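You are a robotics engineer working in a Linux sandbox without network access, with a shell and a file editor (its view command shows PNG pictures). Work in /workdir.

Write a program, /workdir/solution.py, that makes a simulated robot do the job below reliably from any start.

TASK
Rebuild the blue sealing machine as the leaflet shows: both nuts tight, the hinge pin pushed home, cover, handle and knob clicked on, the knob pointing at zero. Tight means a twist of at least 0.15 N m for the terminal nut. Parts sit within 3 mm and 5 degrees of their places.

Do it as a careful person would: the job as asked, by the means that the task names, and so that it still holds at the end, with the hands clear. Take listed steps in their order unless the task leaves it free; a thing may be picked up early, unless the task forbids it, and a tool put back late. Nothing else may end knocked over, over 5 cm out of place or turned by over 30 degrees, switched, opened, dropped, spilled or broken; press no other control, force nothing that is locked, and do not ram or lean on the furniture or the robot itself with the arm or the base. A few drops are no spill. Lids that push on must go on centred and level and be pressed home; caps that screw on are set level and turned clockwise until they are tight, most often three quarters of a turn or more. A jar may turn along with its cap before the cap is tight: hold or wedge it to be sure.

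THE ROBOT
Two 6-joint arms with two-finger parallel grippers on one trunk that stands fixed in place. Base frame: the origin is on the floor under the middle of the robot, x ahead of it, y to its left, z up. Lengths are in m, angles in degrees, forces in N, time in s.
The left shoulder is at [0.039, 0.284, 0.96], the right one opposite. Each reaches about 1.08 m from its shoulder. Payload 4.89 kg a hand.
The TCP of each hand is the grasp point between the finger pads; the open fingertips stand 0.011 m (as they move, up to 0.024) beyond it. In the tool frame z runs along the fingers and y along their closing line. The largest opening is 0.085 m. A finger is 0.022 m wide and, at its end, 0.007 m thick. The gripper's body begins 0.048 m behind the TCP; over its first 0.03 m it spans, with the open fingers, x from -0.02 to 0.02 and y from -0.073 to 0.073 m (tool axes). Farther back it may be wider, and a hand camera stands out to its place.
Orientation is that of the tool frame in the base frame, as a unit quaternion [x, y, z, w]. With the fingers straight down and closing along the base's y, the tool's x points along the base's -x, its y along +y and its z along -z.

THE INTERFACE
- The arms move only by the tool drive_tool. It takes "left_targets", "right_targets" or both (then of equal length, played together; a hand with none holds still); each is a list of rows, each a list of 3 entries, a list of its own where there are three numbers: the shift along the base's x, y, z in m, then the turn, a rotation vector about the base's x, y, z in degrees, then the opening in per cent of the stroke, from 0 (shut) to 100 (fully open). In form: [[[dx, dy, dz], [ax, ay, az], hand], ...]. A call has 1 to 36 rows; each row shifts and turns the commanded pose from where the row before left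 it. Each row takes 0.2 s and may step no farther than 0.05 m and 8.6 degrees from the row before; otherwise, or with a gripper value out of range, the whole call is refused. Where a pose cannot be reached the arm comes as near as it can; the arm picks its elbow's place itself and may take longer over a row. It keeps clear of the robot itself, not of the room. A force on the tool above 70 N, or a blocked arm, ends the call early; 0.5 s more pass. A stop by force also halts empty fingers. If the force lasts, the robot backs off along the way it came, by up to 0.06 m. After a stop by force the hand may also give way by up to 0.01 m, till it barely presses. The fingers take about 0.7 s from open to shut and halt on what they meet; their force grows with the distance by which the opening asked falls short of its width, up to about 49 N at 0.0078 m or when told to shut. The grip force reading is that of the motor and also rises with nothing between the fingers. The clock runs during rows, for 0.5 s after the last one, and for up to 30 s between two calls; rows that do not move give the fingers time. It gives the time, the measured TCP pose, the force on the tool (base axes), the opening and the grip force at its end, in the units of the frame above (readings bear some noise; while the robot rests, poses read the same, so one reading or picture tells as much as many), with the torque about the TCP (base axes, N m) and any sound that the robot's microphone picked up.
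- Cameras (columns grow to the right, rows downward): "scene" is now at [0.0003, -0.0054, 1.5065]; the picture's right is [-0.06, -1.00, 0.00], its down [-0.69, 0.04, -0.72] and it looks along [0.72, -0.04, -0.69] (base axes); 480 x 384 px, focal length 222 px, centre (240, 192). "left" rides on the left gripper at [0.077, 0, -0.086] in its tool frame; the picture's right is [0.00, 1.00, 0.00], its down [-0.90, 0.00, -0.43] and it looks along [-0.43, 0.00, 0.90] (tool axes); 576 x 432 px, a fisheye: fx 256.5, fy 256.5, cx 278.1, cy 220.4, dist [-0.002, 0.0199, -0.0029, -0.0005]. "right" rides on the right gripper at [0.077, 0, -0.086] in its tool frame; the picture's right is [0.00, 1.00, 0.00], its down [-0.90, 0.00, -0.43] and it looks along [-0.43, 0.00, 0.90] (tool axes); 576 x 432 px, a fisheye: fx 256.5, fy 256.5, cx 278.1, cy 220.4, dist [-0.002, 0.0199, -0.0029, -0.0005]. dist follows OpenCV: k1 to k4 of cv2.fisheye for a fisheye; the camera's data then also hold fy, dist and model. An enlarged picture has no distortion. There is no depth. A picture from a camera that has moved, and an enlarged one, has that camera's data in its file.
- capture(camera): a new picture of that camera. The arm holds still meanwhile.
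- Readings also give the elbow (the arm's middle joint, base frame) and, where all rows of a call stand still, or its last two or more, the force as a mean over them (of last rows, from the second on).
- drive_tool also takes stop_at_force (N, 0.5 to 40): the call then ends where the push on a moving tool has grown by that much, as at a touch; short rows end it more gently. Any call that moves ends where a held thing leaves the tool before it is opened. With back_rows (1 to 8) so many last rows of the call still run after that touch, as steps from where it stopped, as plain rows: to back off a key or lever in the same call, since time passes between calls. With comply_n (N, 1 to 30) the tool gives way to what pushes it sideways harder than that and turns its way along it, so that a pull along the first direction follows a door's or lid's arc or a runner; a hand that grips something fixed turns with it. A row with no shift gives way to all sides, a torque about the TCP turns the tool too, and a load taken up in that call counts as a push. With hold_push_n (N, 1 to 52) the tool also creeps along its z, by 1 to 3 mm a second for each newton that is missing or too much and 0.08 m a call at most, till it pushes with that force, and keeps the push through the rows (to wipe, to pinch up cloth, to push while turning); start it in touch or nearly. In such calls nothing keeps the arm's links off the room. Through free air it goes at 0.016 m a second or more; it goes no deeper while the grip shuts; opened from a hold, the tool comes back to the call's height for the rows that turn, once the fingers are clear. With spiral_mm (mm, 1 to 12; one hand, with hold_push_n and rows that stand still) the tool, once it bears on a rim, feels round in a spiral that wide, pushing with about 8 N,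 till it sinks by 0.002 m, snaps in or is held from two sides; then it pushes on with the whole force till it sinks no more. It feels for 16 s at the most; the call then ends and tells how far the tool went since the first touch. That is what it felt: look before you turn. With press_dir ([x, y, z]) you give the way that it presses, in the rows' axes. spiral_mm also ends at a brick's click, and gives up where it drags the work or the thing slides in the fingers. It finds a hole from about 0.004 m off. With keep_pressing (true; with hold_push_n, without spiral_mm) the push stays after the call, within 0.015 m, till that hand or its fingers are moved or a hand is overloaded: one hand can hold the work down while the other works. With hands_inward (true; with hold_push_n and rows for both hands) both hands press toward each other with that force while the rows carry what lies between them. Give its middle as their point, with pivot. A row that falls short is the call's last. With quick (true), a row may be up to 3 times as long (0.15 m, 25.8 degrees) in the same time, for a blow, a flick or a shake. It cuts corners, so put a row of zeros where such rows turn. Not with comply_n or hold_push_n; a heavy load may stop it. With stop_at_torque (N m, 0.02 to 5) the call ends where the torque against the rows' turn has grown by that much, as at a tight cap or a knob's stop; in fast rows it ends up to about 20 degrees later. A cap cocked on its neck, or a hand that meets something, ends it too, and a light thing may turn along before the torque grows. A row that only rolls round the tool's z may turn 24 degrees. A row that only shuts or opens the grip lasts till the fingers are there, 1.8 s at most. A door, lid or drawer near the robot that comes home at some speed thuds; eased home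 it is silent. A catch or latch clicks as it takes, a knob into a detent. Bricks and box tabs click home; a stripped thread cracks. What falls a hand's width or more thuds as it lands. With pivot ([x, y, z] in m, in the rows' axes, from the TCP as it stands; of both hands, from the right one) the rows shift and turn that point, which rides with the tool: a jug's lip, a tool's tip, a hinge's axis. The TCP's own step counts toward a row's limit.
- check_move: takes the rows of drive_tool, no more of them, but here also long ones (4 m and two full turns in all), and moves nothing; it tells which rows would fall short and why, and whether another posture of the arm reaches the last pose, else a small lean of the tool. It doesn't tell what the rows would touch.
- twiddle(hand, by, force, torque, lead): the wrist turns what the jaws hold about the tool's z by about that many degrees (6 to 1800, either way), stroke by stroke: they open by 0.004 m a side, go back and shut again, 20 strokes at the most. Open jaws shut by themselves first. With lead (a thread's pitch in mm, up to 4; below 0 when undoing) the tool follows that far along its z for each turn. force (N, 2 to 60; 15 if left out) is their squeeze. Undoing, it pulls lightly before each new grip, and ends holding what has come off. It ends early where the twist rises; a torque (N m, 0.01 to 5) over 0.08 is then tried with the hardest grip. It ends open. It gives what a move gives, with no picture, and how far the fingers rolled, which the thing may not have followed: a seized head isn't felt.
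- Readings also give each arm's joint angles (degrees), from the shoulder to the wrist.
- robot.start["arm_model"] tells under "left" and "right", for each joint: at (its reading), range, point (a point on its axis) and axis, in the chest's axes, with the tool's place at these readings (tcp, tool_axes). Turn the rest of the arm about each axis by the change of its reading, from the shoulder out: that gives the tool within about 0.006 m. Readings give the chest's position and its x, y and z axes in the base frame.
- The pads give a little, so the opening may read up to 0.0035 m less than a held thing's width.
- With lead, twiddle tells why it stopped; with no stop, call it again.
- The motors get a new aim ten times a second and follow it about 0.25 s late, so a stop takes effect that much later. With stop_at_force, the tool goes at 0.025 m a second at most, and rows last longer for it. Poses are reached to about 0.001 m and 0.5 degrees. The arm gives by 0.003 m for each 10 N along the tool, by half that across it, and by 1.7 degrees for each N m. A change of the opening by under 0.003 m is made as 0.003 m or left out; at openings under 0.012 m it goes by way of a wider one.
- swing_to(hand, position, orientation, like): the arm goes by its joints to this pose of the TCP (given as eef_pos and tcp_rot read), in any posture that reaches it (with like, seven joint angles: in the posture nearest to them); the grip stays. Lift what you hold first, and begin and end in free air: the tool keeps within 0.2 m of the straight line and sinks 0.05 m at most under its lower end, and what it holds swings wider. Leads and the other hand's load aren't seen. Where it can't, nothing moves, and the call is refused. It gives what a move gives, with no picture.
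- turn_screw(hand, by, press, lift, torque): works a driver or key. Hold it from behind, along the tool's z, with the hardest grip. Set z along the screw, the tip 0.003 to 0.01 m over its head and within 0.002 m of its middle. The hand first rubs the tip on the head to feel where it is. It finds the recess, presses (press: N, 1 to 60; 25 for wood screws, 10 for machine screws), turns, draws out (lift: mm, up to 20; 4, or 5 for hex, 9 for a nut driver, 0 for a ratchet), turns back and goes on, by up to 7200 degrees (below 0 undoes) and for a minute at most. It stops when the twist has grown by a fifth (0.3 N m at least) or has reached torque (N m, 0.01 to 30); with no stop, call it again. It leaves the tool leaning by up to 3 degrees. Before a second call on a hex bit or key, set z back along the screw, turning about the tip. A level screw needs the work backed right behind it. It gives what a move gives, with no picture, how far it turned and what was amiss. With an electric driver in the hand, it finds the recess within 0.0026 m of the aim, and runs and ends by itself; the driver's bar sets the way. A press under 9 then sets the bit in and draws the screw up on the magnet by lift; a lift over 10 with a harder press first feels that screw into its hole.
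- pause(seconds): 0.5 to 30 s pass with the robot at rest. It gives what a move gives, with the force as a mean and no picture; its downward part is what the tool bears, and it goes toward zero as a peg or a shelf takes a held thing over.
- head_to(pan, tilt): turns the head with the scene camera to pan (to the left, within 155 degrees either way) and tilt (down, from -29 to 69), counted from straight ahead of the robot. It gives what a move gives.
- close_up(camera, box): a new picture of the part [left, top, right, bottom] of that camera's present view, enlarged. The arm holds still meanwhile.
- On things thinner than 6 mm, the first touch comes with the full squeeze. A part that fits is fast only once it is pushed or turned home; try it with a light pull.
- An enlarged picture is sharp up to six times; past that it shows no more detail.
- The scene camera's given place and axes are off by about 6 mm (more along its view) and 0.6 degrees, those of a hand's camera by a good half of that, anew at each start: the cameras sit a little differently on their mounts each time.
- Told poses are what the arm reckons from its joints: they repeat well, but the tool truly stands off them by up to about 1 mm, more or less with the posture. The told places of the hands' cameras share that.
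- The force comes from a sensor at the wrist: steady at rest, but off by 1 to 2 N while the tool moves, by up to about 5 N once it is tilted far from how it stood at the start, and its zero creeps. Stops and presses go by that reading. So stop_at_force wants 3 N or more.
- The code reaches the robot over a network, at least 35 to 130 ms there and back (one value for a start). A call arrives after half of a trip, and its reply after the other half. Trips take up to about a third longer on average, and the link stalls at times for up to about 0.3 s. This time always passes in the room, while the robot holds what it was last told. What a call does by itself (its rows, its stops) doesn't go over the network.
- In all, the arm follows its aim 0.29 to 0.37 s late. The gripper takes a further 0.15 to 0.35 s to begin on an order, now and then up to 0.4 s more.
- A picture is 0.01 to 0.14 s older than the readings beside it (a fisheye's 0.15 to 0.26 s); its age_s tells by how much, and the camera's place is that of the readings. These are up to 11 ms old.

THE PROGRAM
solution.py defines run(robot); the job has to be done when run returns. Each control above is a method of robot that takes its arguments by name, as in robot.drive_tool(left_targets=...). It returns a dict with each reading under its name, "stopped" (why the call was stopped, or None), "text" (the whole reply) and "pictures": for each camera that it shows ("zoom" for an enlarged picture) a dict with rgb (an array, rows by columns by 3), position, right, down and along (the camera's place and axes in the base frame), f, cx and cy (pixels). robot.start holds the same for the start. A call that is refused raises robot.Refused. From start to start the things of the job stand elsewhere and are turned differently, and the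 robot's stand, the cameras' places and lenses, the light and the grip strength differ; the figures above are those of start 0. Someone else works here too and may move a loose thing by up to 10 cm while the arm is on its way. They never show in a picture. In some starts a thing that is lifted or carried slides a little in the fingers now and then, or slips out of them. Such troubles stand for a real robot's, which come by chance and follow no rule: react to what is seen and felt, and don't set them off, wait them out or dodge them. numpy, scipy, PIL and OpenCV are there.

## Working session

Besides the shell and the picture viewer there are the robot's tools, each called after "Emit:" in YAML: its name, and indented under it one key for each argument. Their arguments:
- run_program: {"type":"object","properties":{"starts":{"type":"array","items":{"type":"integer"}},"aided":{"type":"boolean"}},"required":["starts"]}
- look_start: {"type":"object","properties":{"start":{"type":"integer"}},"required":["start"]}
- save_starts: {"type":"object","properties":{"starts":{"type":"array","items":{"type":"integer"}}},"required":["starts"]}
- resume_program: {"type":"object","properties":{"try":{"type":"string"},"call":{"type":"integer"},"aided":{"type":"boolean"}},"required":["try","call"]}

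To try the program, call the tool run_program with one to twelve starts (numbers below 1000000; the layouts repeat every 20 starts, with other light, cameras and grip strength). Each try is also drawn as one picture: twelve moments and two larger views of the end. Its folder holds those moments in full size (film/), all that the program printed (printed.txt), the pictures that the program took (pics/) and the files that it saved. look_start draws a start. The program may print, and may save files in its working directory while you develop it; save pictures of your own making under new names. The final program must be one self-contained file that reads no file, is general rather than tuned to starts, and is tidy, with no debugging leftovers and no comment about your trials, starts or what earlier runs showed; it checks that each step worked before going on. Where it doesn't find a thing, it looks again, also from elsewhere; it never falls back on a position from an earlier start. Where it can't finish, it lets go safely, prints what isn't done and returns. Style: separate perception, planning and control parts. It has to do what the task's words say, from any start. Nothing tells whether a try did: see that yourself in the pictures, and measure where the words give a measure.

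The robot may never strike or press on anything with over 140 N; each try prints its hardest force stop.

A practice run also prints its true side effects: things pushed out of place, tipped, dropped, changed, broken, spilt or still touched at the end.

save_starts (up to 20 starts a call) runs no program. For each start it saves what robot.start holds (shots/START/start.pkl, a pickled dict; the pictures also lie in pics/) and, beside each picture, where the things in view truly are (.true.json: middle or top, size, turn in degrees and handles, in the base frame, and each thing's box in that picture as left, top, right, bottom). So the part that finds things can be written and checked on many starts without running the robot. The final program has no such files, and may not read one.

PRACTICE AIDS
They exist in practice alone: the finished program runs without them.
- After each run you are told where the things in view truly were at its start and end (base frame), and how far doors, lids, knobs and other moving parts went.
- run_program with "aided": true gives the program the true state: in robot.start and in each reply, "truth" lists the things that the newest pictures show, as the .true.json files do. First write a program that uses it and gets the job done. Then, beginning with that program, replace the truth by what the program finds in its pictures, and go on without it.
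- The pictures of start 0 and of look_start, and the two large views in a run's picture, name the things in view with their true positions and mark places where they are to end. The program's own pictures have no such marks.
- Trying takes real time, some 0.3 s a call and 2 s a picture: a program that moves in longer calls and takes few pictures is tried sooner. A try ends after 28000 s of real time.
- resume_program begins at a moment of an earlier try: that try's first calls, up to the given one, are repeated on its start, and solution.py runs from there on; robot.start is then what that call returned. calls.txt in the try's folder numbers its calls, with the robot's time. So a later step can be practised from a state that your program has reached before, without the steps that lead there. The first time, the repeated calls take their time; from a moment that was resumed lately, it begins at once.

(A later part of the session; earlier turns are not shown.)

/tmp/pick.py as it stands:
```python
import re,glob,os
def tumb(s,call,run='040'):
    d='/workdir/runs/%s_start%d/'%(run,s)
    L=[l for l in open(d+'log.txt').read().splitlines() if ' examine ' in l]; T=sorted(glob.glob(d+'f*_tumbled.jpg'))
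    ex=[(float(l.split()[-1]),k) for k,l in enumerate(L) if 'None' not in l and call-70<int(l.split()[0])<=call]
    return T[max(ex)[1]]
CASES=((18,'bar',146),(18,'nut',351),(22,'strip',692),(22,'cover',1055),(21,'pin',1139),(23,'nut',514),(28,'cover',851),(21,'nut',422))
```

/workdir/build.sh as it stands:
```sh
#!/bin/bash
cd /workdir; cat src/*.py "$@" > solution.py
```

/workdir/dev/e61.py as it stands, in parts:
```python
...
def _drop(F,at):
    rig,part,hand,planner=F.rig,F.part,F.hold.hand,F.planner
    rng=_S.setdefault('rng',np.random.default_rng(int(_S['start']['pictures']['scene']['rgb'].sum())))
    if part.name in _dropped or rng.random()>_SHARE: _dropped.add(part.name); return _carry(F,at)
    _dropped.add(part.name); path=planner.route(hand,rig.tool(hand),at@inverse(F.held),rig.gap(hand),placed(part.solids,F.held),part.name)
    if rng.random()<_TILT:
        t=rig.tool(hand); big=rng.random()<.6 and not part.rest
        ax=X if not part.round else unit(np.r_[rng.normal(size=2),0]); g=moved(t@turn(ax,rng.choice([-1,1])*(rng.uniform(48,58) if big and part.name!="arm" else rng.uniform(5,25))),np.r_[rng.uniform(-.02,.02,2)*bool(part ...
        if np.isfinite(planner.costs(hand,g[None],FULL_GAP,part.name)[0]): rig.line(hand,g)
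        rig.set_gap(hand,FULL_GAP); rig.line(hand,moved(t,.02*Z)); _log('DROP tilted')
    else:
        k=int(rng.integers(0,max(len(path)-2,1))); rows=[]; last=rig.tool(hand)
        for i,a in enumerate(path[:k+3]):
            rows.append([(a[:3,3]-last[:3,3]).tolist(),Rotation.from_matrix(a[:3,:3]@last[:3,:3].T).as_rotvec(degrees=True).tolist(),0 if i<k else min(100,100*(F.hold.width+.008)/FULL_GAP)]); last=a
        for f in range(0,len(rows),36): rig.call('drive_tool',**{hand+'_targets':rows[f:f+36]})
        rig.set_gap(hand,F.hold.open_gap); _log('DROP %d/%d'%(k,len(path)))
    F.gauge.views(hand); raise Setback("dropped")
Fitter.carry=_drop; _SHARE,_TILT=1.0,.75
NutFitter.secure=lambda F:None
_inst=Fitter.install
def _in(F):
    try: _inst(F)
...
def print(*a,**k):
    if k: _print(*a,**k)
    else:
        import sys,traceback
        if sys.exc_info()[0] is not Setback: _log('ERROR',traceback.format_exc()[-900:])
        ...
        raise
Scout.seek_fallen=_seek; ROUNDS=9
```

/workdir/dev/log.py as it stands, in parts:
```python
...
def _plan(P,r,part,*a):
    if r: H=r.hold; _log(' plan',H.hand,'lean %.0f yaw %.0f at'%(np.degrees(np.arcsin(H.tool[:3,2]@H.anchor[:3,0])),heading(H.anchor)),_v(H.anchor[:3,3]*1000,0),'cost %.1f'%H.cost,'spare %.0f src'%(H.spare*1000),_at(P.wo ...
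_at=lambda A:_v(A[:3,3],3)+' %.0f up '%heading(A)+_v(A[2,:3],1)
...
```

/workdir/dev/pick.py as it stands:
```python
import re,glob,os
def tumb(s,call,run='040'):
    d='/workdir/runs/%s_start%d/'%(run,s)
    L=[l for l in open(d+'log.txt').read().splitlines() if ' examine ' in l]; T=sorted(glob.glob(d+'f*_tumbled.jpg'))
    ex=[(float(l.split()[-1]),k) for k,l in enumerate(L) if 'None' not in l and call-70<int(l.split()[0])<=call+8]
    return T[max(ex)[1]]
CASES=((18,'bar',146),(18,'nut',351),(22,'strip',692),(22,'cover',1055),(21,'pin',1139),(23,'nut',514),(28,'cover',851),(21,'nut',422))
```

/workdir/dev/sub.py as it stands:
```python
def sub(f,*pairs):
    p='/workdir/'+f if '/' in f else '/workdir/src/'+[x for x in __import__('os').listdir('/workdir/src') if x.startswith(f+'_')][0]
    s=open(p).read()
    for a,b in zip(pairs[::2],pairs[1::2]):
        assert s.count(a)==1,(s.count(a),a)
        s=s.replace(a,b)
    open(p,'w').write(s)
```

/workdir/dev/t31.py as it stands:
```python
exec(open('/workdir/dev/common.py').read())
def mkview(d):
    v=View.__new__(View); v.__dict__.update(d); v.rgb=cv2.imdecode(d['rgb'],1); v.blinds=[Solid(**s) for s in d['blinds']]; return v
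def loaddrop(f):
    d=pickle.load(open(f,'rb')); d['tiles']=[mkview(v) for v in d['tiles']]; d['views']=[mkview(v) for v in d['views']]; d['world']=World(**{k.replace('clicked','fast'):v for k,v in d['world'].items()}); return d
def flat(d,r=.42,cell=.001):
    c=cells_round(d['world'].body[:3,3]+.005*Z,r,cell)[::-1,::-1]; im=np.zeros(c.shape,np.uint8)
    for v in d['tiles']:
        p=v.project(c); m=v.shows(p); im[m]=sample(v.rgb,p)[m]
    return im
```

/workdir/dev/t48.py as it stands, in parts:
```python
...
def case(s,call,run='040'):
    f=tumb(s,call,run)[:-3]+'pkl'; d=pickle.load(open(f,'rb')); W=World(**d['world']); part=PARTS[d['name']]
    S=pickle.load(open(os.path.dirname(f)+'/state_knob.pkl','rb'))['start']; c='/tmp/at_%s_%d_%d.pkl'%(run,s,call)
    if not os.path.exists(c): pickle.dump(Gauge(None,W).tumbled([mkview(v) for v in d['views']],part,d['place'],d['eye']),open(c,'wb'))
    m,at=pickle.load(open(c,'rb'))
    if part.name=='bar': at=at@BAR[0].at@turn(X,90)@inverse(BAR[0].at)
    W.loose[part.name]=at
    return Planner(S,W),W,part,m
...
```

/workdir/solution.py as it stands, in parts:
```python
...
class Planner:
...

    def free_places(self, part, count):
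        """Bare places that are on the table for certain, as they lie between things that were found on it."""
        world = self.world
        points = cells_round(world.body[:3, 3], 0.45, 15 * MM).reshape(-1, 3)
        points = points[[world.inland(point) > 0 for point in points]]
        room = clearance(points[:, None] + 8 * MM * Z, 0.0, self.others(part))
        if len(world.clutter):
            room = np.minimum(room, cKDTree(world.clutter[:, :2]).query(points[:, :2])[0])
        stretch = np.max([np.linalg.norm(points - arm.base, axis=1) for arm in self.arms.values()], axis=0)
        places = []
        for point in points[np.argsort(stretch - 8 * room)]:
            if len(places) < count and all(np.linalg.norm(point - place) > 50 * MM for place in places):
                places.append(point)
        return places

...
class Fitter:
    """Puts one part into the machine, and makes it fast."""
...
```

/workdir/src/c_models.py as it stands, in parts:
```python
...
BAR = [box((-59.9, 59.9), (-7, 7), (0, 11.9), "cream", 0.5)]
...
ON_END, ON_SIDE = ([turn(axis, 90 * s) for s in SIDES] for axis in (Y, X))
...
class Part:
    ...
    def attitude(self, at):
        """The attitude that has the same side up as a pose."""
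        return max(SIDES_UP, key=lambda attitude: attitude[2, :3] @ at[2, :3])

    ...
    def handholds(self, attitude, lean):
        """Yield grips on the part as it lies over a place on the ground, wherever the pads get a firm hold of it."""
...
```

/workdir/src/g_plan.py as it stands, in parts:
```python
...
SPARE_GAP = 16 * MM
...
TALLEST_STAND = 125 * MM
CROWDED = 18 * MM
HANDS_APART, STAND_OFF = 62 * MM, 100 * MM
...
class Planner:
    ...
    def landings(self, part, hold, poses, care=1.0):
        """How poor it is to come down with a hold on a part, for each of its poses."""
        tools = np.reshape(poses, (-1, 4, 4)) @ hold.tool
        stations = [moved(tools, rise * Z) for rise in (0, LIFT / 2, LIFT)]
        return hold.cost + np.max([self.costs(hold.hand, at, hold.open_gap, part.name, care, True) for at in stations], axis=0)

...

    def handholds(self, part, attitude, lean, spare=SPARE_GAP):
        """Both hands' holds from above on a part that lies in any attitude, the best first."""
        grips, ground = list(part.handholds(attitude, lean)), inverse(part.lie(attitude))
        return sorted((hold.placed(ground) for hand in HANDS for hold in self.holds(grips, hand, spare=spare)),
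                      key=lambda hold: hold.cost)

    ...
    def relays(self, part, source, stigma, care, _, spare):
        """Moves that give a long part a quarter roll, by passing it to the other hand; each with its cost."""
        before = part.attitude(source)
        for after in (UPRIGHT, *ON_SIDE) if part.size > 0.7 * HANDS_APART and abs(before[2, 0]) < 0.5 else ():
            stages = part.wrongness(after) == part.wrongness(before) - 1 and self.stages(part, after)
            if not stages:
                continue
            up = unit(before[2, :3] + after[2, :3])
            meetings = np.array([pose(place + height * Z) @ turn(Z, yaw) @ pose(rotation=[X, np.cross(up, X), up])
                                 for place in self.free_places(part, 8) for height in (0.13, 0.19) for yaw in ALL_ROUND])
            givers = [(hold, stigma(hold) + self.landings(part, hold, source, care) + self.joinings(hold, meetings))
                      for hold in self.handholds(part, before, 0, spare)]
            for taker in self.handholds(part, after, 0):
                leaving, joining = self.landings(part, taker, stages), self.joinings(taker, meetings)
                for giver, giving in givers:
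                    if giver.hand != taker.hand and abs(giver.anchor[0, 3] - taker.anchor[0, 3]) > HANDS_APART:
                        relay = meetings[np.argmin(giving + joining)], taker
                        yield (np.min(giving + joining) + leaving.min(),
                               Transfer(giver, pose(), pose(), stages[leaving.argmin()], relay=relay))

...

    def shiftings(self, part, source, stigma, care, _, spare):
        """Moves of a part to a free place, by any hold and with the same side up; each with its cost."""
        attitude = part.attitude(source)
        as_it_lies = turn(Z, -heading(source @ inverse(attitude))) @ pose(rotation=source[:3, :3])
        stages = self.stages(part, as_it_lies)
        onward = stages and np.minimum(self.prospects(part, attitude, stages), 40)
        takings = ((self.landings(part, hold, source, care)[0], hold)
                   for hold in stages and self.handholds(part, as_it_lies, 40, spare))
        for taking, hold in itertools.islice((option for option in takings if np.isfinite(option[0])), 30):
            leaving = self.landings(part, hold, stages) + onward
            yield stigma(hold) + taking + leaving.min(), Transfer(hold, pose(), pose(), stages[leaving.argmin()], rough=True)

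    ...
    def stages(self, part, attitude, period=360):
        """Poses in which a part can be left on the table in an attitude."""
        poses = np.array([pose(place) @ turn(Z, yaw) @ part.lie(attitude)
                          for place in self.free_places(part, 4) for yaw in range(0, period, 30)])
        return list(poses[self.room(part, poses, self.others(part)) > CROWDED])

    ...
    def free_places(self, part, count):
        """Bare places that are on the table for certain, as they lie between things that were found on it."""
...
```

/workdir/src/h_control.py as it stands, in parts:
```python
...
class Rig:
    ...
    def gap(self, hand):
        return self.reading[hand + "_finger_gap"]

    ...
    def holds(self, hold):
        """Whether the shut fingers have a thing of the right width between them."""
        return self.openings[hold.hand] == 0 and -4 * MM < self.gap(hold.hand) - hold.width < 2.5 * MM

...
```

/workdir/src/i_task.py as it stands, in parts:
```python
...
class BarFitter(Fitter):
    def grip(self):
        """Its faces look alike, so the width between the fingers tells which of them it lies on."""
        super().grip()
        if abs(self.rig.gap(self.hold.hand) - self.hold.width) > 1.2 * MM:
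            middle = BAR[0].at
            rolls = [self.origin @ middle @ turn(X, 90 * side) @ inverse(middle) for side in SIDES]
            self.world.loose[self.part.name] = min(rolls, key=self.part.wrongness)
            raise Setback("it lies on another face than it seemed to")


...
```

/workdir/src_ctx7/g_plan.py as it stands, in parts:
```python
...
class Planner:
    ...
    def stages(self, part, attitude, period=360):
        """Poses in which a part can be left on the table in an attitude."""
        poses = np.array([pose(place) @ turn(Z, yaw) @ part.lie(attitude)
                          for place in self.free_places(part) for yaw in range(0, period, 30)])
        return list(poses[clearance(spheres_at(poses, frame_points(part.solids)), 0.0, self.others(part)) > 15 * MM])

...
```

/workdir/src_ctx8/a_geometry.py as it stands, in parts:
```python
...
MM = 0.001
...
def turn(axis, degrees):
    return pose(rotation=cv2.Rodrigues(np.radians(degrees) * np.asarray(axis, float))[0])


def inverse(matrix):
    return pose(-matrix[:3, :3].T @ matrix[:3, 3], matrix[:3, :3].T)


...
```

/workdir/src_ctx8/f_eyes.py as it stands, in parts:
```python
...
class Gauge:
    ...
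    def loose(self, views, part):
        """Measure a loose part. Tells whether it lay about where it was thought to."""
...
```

View /tmp/m.png

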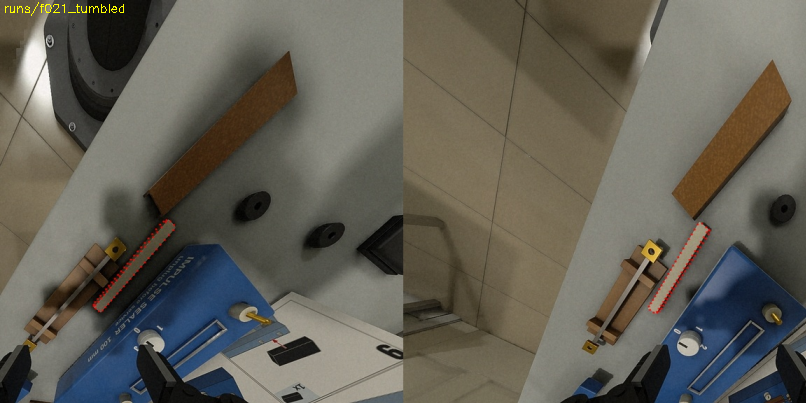

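```bash
cd /workdir && export OMP_NUM_THREADS=1 OPENBLAS_NUM_THREADS=1; python3 - <<'E'
exec(open('/workdir/dev/sub.py').read())
sub('dev/t48.py',"    if part.name=='bar': at=at@BAR[0].at@turn(X,90)@inverse(BAR[0].at)\n","")
sub('g',"def handholds(self, part, attitude, lean, spare=SPARE_GAP):","def handholds(self, part, attitude, lean=0, tilts=(0,), spare=SPARE_GAP):",
"self.holds(grips, hand, spare=spare)),","self.holds(grips, hand, tilts, spare)),",
"self.handholds(part, before, 0, spare)]","self.handholds(part, before, spare=spare)]","self.handholds(part, after, 0):","self.handholds(part, after):",
"def shiftings(self, part, source, stigma, care, _, spare):","def shiftings(self, part, source, stigma, care, tilts, spare):",
"self.handholds(part, as_it_lies, 40, spare))","self.handholds(part, as_it_lies, 40, tilts, spare))")
sub('i',"        if abs(self.rig.gap(self.hold.hand) - self.hold.width) > 1.2 * MM:","        if (self.rig.gap(self.hold.hand) < 13.4 * MM) != (self.hold.width < 13.4 * MM):")
E
python3 dev/t48.py 28:135 18:146 2>&1 | tail -3; sed -n '/^class Fitter/,/# ---- inserting/p' src/i_task.py | sed -n '/def move_on/,/def recover/p' | head -5; python3 dev/t15.py 11 4 | tail -2
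```

```text
18:146 bar m1.6: [lw12 u1,0,0 5s] [lw14 u0,0,1 0s] [rw14 seat 0s]
28:135 bar m1.4: NONE 4s {cover lRw27 u0,0,1} NONE 4s {cover lRw27 u0,0,1} NONE 4s {cover lRw27 u0,0,1}
    def move_on(self, aside=False):
        """Take the part, and bring it to its seat, to a stage on the way there, or only aside."""
        if self.part.name not in self.world.loose:
            self.seek()
        if self.hemmed:
11: look right | R10 | stage L20 R-20 | R20 | L20 s90 L20 | R20 s120 R10 | R-30 | R10 | R0 | L20 t8
4: look right | R0 | R0 | R0 | L0 s120 R0 | R10 s120 R0 | L10 | R0 | R0 | L20T7 t7
```

```bash
cd /workdir && export OMP_NUM_THREADS=1 OPENBLAS_NUM_THREADS=1; python3 - <<'E' 2>&1 | tail
exec(open('/workdir/dev/t48.py').read())
P,W,part,m=case(28,135); at=W.loose['bar']; print(at[:3], (inverse(W.body)@at)[:3,3])
print(np.array(P.free_places(part,8))[:,:2].ravel(), len(P.stages(part,ON_SIDE[0])))
H=P.handholds(part,part.attitude(at),40,(0,-7,7,13,-13)); print(len(H),sum(np.isfinite(P.landings(part,h,at,.25))[0] for h in H))
E
```

```text
[[-0.792  0.047 -0.609  0.638]
 [ 0.611  0.05  -0.79  -0.039]
 [-0.006 -0.998 -0.068  0.737]] [-0.072 -0.08   0.007]
[ 0.564 -0.095  0.534 -0.05   0.609  0.115  0.579  0.025  0.609 -0.02   0.609 -0.125  0.639  0.19   0.549  0.07 ] 2
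1620 0
```

```bash
cd /workdir && python3 - <<'E'
exec(open('/workdir/dev/sub.py').read())
sub('g',"for place in self.free_places(part, 4) for yaw in range(0, period, 30)])","for place in self.free_places(part) for yaw in range(0, period, 30)])",
"> CROWDED])","> CROWDED][:period // 8])","CROWDED = 18 * MM","CROWDED = 15 * MM","self.free_places(part, 8)","self.free_places(part)",
"def free_places(self, part, count):","def free_places(self, part):","if len(places) < count and all","if len(places) < 10 and all")
sub('dev/log.py',"'STAGE '+_at(r.stage) if r.stage is not None else '')","'STAGE '+_at(r.stage) if r.stage is not None else '','ROUGH'*r.rough,'RELAY '+_at(r.relay[0]) if r.relay else '',part.name)")
sub('sm',"out.append('stage' if 'STAGE' in l else 'plan')","out.append('relay' if 'RELAY' in l else 'rough-'+w[-1] if 'ROUGH' in l else 'stage' if 'STAGE' in l else 'plan')")
sub('dev/e61.py',"rng.random()>_SHARE:","rng.random()>(1 if part.name in('bar','cover','arm') else _SHARE) or F is not _S['fitter']:","_SHARE,_TILT=1.0,.75","_SHARE,_TILT=.5,.7",
'(rng.uniform(48,58) if big and part.name!="arm" else rng.uniform(5,25))','(rng.uniform(48,58) if big and part.name!="arm" else rng.uniform(25,40) if big else rng.uniform(5,25))',
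"NutFitter.secure=lambda F:None","NutFitter.secure=lambda F:None\n_ph=Fitter.press_home\nFitter.press_home=lambda F:F.world.fast.add('cover') if F.part.name=='cover' else _ph(F)","ROUNDS=9","ROUNDS=8")
E
./build.sh dev/log.py dev/e61.py; python3 -m pyflakes solution.py 2>&1 | head
```

```text
python3.13: No module named pyflakesTraceback (most recent call last):
  File "<stdin>", line 6, in <module>
  File "<string>", line 2, in sub
IndexError: list index out of range
```

Emit:
run_program:
  starts: [20,22,23,26,28,31,14,18]
  aided: true

```text
start 20: the program ran to its end; ended at 1623 s after 932 calls; force stops 0; side effects: none; picture: runs/041_start20/film.png
truly, at the start (base frame, m): sealing machine body middle [0.792, -0.039, 0.781], turned -85.0 degrees; insulating bar middle [0.679, 0.139, 0.736], turned -93.0 degrees; heating strip middle [0.66, -0.048, 0.748], turned -93.0 degrees; pressing arm middle [0.7, -0.304, 0.751], turned -88.0 degrees; hinge pin middle [0.777, -0.258, 0.755], turned -110.0 degrees; terminal nut middle [0.802, 0.303, 0.736], turned -9.0 degrees; terminal nut middle [0.795, 0.145, 0.736], turned 72.0 degrees; strip cover middle [0.715, 0.279, 0.738], turned -115.0 degrees; arm handle middle [0.886, 0.225, 0.737], turned 77.0 degrees; timer knob middle [0.914, -0.321, 0.738], turned -123.0 degrees; pin rest middle [0.777, -0.259, 0.743], turned -110.0 degrees; strip rest middle [0.66, -0.048, 0.738], turned -93.0 degrees; year block middle [0.735, -0.487, 0.753], turned -89.0 degrees; day block middle [0.79, -0.487, 0.753], turned -89.0 degrees; month block middle [0.736, -0.542, 0.753], turned -89.0 degrees; leaflet middle [0.988, -0.045, 0.863], turned -91.0 degrees
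truly, at the end (base frame, m): sealing machine body middle [0.792, -0.039, 0.781], turned -85.0 degrees; heating strip middle [0.805, -0.011, 0.793], turned -85.0 degrees; pressing arm middle [0.808, -0.037, 0.816], turned -85.0 degrees; hinge pin middle [0.812, -0.148, 0.822], turned -85.0 degrees; terminal nut middle [0.798, 0.072, 0.806], turned -73.0 degrees; strip cover middle [0.806, -0.011, 0.787], turned -85.0 degrees; arm handle middle [0.801, 0.049, 0.838], turned -85.0 degrees; timer knob middle [0.758, -0.012, 0.787], turned -85.0 degrees

start 22: the program ran to its end; ended at 2673 s after 1124 calls; force stops 0; side effects: none; picture: runs/041_start22/film.png
truly, at the start (base frame, m): sealing machine body middle [0.795, -0.117, 0.781], turned -91.0 degrees; insulating bar middle [0.655, 0.092, 0.736], turned -116.0 degrees; heating strip middle [0.688, -0.095, 0.748], turned -97.0 degrees; pressing arm middle [0.655, -0.339, 0.751], turned -101.0 degrees; hinge pin middle [0.8, -0.345, 0.755], turned -110.0 degrees; terminal nut middle [0.898, 0.16, 0.736], turned 100.0 degrees; terminal nut middle [0.837, 0.083, 0.736], turned -177.0 degrees; strip cover middle [0.748, 0.147, 0.738], turned 98.0 degrees; arm handle middle [0.969, 0.226, 0.737], turned -146.0 degrees; timer knob middle [0.79, -0.442, 0.738], turned -148.0 degrees; strip rest middle [0.688, -0.095, 0.738], turned -97.0 degrees
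truly, at the end (base frame, m): sealing machine body middle [0.794, -0.117, 0.781], turned -90.0 degrees; insulating bar middle [0.81, -0.089, 0.785], turned 90.0 degrees; heating strip middle [0.716, -0.104, 0.732], turned -96.0 degrees; pressing arm middle [0.81, -0.116, 0.816], turned -90.0 degrees; hinge pin middle [0.747, -0.327, 0.736], turned -30.0 degrees; terminal nut middle [0.81, -0.173, 0.806], turned -34.0 degrees; terminal nut middle [0.811, -0.007, 0.806], turned 127.0 degrees; strip cover middle [0.728, -0.038, 0.747], turned 89.0 degrees; arm handle middle [0.969, 0.226, 0.737], turned -146.0 degrees; timer knob middle [0.732, 0.033, 0.742], turned -31.0 degrees
FAILED knob
FAILED strip
FAILED cover
FAILED pin
FAILED handle

start 23: the program ran to its end; ended at 1571 s after 846 calls; force stops 0; side effects: bs strip on the floor; picture: runs/041_start23/film.png
truly, at the start (base frame, m): sealing machine body middle [0.795, -0.077, 0.781], turned -88.0 degrees; insulating bar middle [0.643, 0.21, 0.736], turned -113.0 degrees; heating strip middle [0.673, -0.081, 0.748], turned -101.0 degrees; pressing arm middle [0.689, -0.315, 0.751], turned -90.0 degrees; hinge pin middle [0.786, -0.264, 0.755], turned -78.0 degrees; terminal nut middle [0.79, 0.264, 0.736], turned -177.0 degrees; terminal nut middle [0.657, 0.104, 0.736], turned -166.0 degrees; strip cover middle [0.748, 0.255, 0.738], turned -86.0 degrees; arm handle middle [0.859, 0.258, 0.737], turned -52.0 degrees; timer knob middle [0.795, -0.363, 0.738], turned 150.0 degrees; strip rest middle [0.673, -0.081, 0.738], turned -101.0 degrees; pin rest middle [0.786, -0.265, 0.743], turned -78.0 degrees
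truly, at the end (base frame, m): sealing machine body middle [0.796, -0.077, 0.781], turned -87.0 degrees; heating strip middle [0.238, -0.109, 0.002], turned -112.0 degrees; pressing arm middle [0.812, -0.076, 0.816], turned -87.0 degrees; terminal nut middle [0.807, 0.033, 0.806], turned 44.0 degrees; strip cover middle [0.811, -0.049, 0.787], turned 93.0 degrees; arm handle middle [0.808, 0.01, 0.838], turned 93.0 degrees; timer knob middle [0.764, -0.049, 0.787], turned -88.0 degrees
FAILED strip

start 26: the program ran to its end; ended at 268 s after 156 calls; force stops 0; side effects: none; picture: runs/041_start26/film.png
truly, at the start (base frame, m): sealing machine body middle [0.675, -0.067, 0.781], turned -44.0 degrees; insulating bar middle [0.337, 0.018, 0.736], turned -42.0 degrees; heating strip middle [0.551, -0.109, 0.748], turned -39.0 degrees; pressing arm middle [0.706, -0.288, 0.751], turned 144.0 degrees; hinge pin middle [0.799, -0.232, 0.755], turned -61.0 degrees; terminal nut middle [0.502, 0.186, 0.736], turned 25.0 degrees; terminal nut middle [0.493, 0.082, 0.736], turned 180.0 degrees; strip cover middle [0.412, 0.044, 0.738], turned -71.0 degrees; arm handle middle [0.56, 0.242, 0.737], turned 90.0 degrees; timer knob middle [0.911, -0.163, 0.738], turned -136.0 degrees; leaflet middle [0.791, 0.097, 0.863], turned -40.0 degrees; strip rest middle [0.551, -0.109, 0.738], turned -39.0 degrees; pin rest middle [0.799, -0.233, 0.743], turned -61.0 degrees
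truly, at the end (base frame, m): sealing machine body middle [0.675, -0.067, 0.781], turned -44.0 degrees; insulating bar middle [0.356, 0.081, 0.737], turned -58.0 degrees; heating strip middle [0.551, -0.109, 0.748], turned -39.0 degrees; pressing arm middle [0.706, -0.288, 0.751], turned 144.0 degrees; hinge pin middle [0.799, -0.232, 0.755], turned -61.0 degrees; terminal nut middle [0.502, 0.186, 0.736], turned 25.0 degrees; terminal nut middle [0.493, 0.082, 0.736], turned 180.0 degrees; strip cover middle [0.412, 0.044, 0.738], turned -71.0 degrees; arm handle middle [0.56, 0.242, 0.737], turned 90.0 degrees; timer knob middle [0.632, -0.068, 0.787], turned -45.0 degrees
FAILED bar
FAILED strip
FAILED first nut
FAILED second nut
FAILED cover
FAILED arm

start 28: the program ran to its end; ended at 312 s after 179 calls; force stops 0; side effects: none; picture: runs/041_start28/film.png
truly, at the start (base frame, m): sealing machine body middle [0.744, -0.02, 0.781], turned -38.0 degrees; insulating bar middle [0.523, -0.044, 0.736], turned -39.0 degrees; heating strip middle [0.671, -0.121, 0.748], turned -42.0 degrees; pressing arm middle [0.882, -0.275, 0.751], turned -44.0 degrees; hinge pin middle [0.895, -0.169, 0.755], turned -12.0 degrees; terminal nut middle [0.597, 0.164, 0.736], turned -50.0 degrees; terminal nut middle [0.571, 0.073, 0.736], turned -43.0 degrees; strip cover middle [0.53, 0.015, 0.738], turned -48.0 degrees; arm handle middle [0.608, 0.259, 0.737], turned 64.0 degrees; timer knob middle [0.957, -0.244, 0.738], turned -2.0 degrees; strip rest middle [0.671, -0.121, 0.738], turned -42.0 degrees; leaflet middle [0.881, 0.105, 0.863], turned -40.0 degrees
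truly, at the end (base frame, m): sealing machine body middle [0.744, -0.02, 0.781], turned -38.0 degrees; insulating bar middle [0.534, -0.05, 0.79], turned 91.0 degrees; heating strip middle [0.671, -0.121, 0.748], turned -42.0 degrees; pressing arm middle [0.882, -0.275, 0.751], turned -44.0 degrees; hinge pin middle [0.895, -0.169, 0.755], turned -12.0 degrees; terminal nut middle [0.597, 0.164, 0.736], turned -50.0 degrees; terminal nut middle [0.571, 0.073, 0.736], turned -43.0 degrees; strip cover middle [0.53, 0.015, 0.738], turned -48.0 degrees; arm handle middle [0.608, 0.259, 0.737], turned 64.0 degrees; timer knob middle [0.701, -0.026, 0.787], turned -38.0 degrees
FAILED bar
FAILED strip
FAILED first nut
FAILED second nut
FAILED cover
FAILED arm

start 31: the program ran to its end; ended at 3543 s after 2080 calls; force stops 1, the hardest at 70 N; side effects: none; picture: runs/041_start31/film.png
truly, at the start (base frame, m): sealing machine body middle [0.882, -0.09, 0.781], turned -100.0 degrees; insulating bar middle [0.975, 0.245, 0.736], turned -25.0 degrees; heating strip middle [0.751, -0.017, 0.748], turned -86.0 degrees; pressing arm middle [0.724, -0.264, 0.751], turned -76.0 degrees; hinge pin middle [0.864, -0.302, 0.755], turned -116.0 degrees; terminal nut middle [0.879, 0.147, 0.736], turned 63.0 degrees; terminal nut middle [0.834, 0.097, 0.736], turned 86.0 degrees; strip cover middle [0.791, 0.214, 0.738], turned -20.0 degrees; arm handle middle [0.952, 0.131, 0.737], turned -94.0 degrees; timer knob middle [0.796, -0.419, 0.738], turned 174.0 degrees; year block middle [0.778, -0.527, 0.753], turned -94.0 degrees; pin rest middle [0.863, -0.303, 0.743], turned -116.0 degrees; day block middle [0.833, -0.531, 0.753], turned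 -94.0 degrees; month block middle [0.774, -0.582, 0.753], turned -94.0 degrees; strip rest middle [0.751, -0.017, 0.738], turned -86.0 degrees; type board middle [0.802, -0.584, 0.734], turned -94.0 degrees
truly, at the end (base frame, m): sealing machine body middle [0.857, -0.061, 0.781], turned -123.0 degrees; insulating bar middle [0.886, -0.047, 0.785], turned 57.0 degrees; heating strip middle [0.886, -0.048, 0.793], turned 57.0 degrees; pressing arm middle [0.872, -0.069, 0.818], turned -123.0 degrees; hinge pin middle [0.785, -0.146, 0.82], turned 44.0 degrees; terminal nut middle [0.931, 0.022, 0.806], turned -33.0 degrees; strip cover middle [0.886, -0.048, 0.789], turned 57.0 degrees; arm handle middle [0.942, 0.152, 0.737], turned -87.0 degrees
FAILED cover
FAILED pin
FAILED handle

start 14: the program ran to its end; ended at 1837 s after 1035 calls; force stops 0; side effects: none; picture: runs/041_start14/film.png
truly, at the start (base frame, m): sealing machine body middle [0.676, -0.016, 0.781], turned -39.0 degrees; insulating bar middle [0.406, -0.048, 0.736], turned -34.0 degrees; heating strip middle [0.514, -0.041, 0.748], turned -23.0 degrees; pressing arm middle [0.734, -0.239, 0.751], turned -65.0 degrees; hinge pin middle [0.813, -0.135, 0.755], turned -40.0 degrees; terminal nut middle [0.442, 0.181, 0.736], turned 2.0 degrees; terminal nut middle [0.567, 0.205, 0.736], turned -140.0 degrees; strip cover middle [0.347, 0.067, 0.738], turned -105.0 degrees; arm handle middle [0.528, 0.26, 0.737], turned 99.0 degrees; timer knob middle [0.877, -0.322, 0.738], turned 126.0 degrees; strip rest middle [0.514, -0.041, 0.738], turned -23.0 degrees; leaflet middle [0.812, 0.106, 0.863], turned -38.0 degrees; pin rest middle [0.814, -0.135,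 0.743], turned -40.0 degrees
truly, at the end (base frame, m): sealing machine body middle [0.676, -0.016, 0.781], turned -39.0 degrees; heating strip middle [0.665, 0.014, 0.793], turned 141.0 degrees; pressing arm middle [0.686, -0.002, 0.816], turned -39.0 degrees; hinge pin middle [0.768, -0.077, 0.822], turned -39.0 degrees; terminal nut middle [0.601, 0.066, 0.806], turned -117.0 degrees; strip cover middle [0.665, 0.014, 0.787], turned 141.0 degrees; arm handle middle [0.619, 0.052, 0.838], turned -39.0 degrees; timer knob middle [0.633, -0.021, 0.787], turned -40.0 degrees

start 18: the program ran to its end; ended at 1213 s after 543 calls; force stops 0; side effects: bs strip on the floor; picture: runs/041_start18/film.png
truly, at the start (base frame, m): sealing machine body middle [0.785, -0.031, 0.781], turned -84.0 degrees; insulating bar middle [0.616, 0.261, 0.736], turned -90.0 degrees; heating strip middle [0.643, 0.021, 0.748], turned -97.0 degrees; pressing arm middle [0.67, -0.223, 0.751], turned -78.0 degrees; hinge pin middle [0.778, -0.244, 0.755], turned -62.0 degrees; terminal nut middle [0.761, 0.283, 0.736], turned -7.0 degrees; terminal nut middle [0.768, 0.172, 0.736], turned 79.0 degrees; strip cover middle [0.685, 0.193, 0.738], turned -86.0 degrees; arm handle middle [0.834, 0.28, 0.737], turned -157.0 degrees; timer knob middle [0.778, -0.321, 0.738], turned -50.0 degrees; year block middle [0.739, -0.467, 0.753], turned -87.0 degrees; pin rest middle [0.778, -0.244, 0.743], turned -62.0 degrees; day block middle [0.794, -0.465, 0.753], turned -87.0 degrees; month block middle [0.741, -0.522, 0.753], turned -87.0 degrees; strip rest middle [0.643, 0.021, 0.738], turned -97.0 degrees; month block middle [0.796, -0.52, 0.753], turned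 -87.0 degrees
truly, at the end (base frame, m): sealing machine body middle [0.785, -0.034, 0.781], turned -83.0 degrees; insulating bar middle [0.798, -0.006, 0.785], turned 97.0 degrees; heating strip middle [0.583, 0.113, 0.002], turned 91.0 degrees; pressing arm middle [0.67, -0.223, 0.751], turned -78.0 degrees; hinge pin middle [0.778, -0.244, 0.755], turned -62.0 degrees; terminal nut middle [0.75, 0.117, 0.742], turned 91.0 degrees; terminal nut middle [0.788, 0.077, 0.806], turned -109.0 degrees; strip cover middle [0.684, 0.193, 0.738], turned -86.0 degrees; arm handle middle [0.834, 0.28, 0.737], turned -157.0 degrees; timer knob middle [0.751, -0.008, 0.787], turned -83.0 degrees
FAILED strip
FAILED second nut
FAILED cover
FAILED arm
```

```bash
cd /workdir; ls; wc -l src/*
```

```text
build.sh
dev
lg
pics
runs
shots
sm
solution.py
src
src_ctx5
src_ctx7
src_ctx8
src_old
start0
    91 src/a_geometry.py
   170 src/b_solids.py
   280 src/c_models.py
   215 src/d_fit.py
   289 src/e_find.py
   195 src/f_eyes.py
   497 src/g_plan.py
   225 src/h_control.py
   700 src/i_task.py
  2662 total
```

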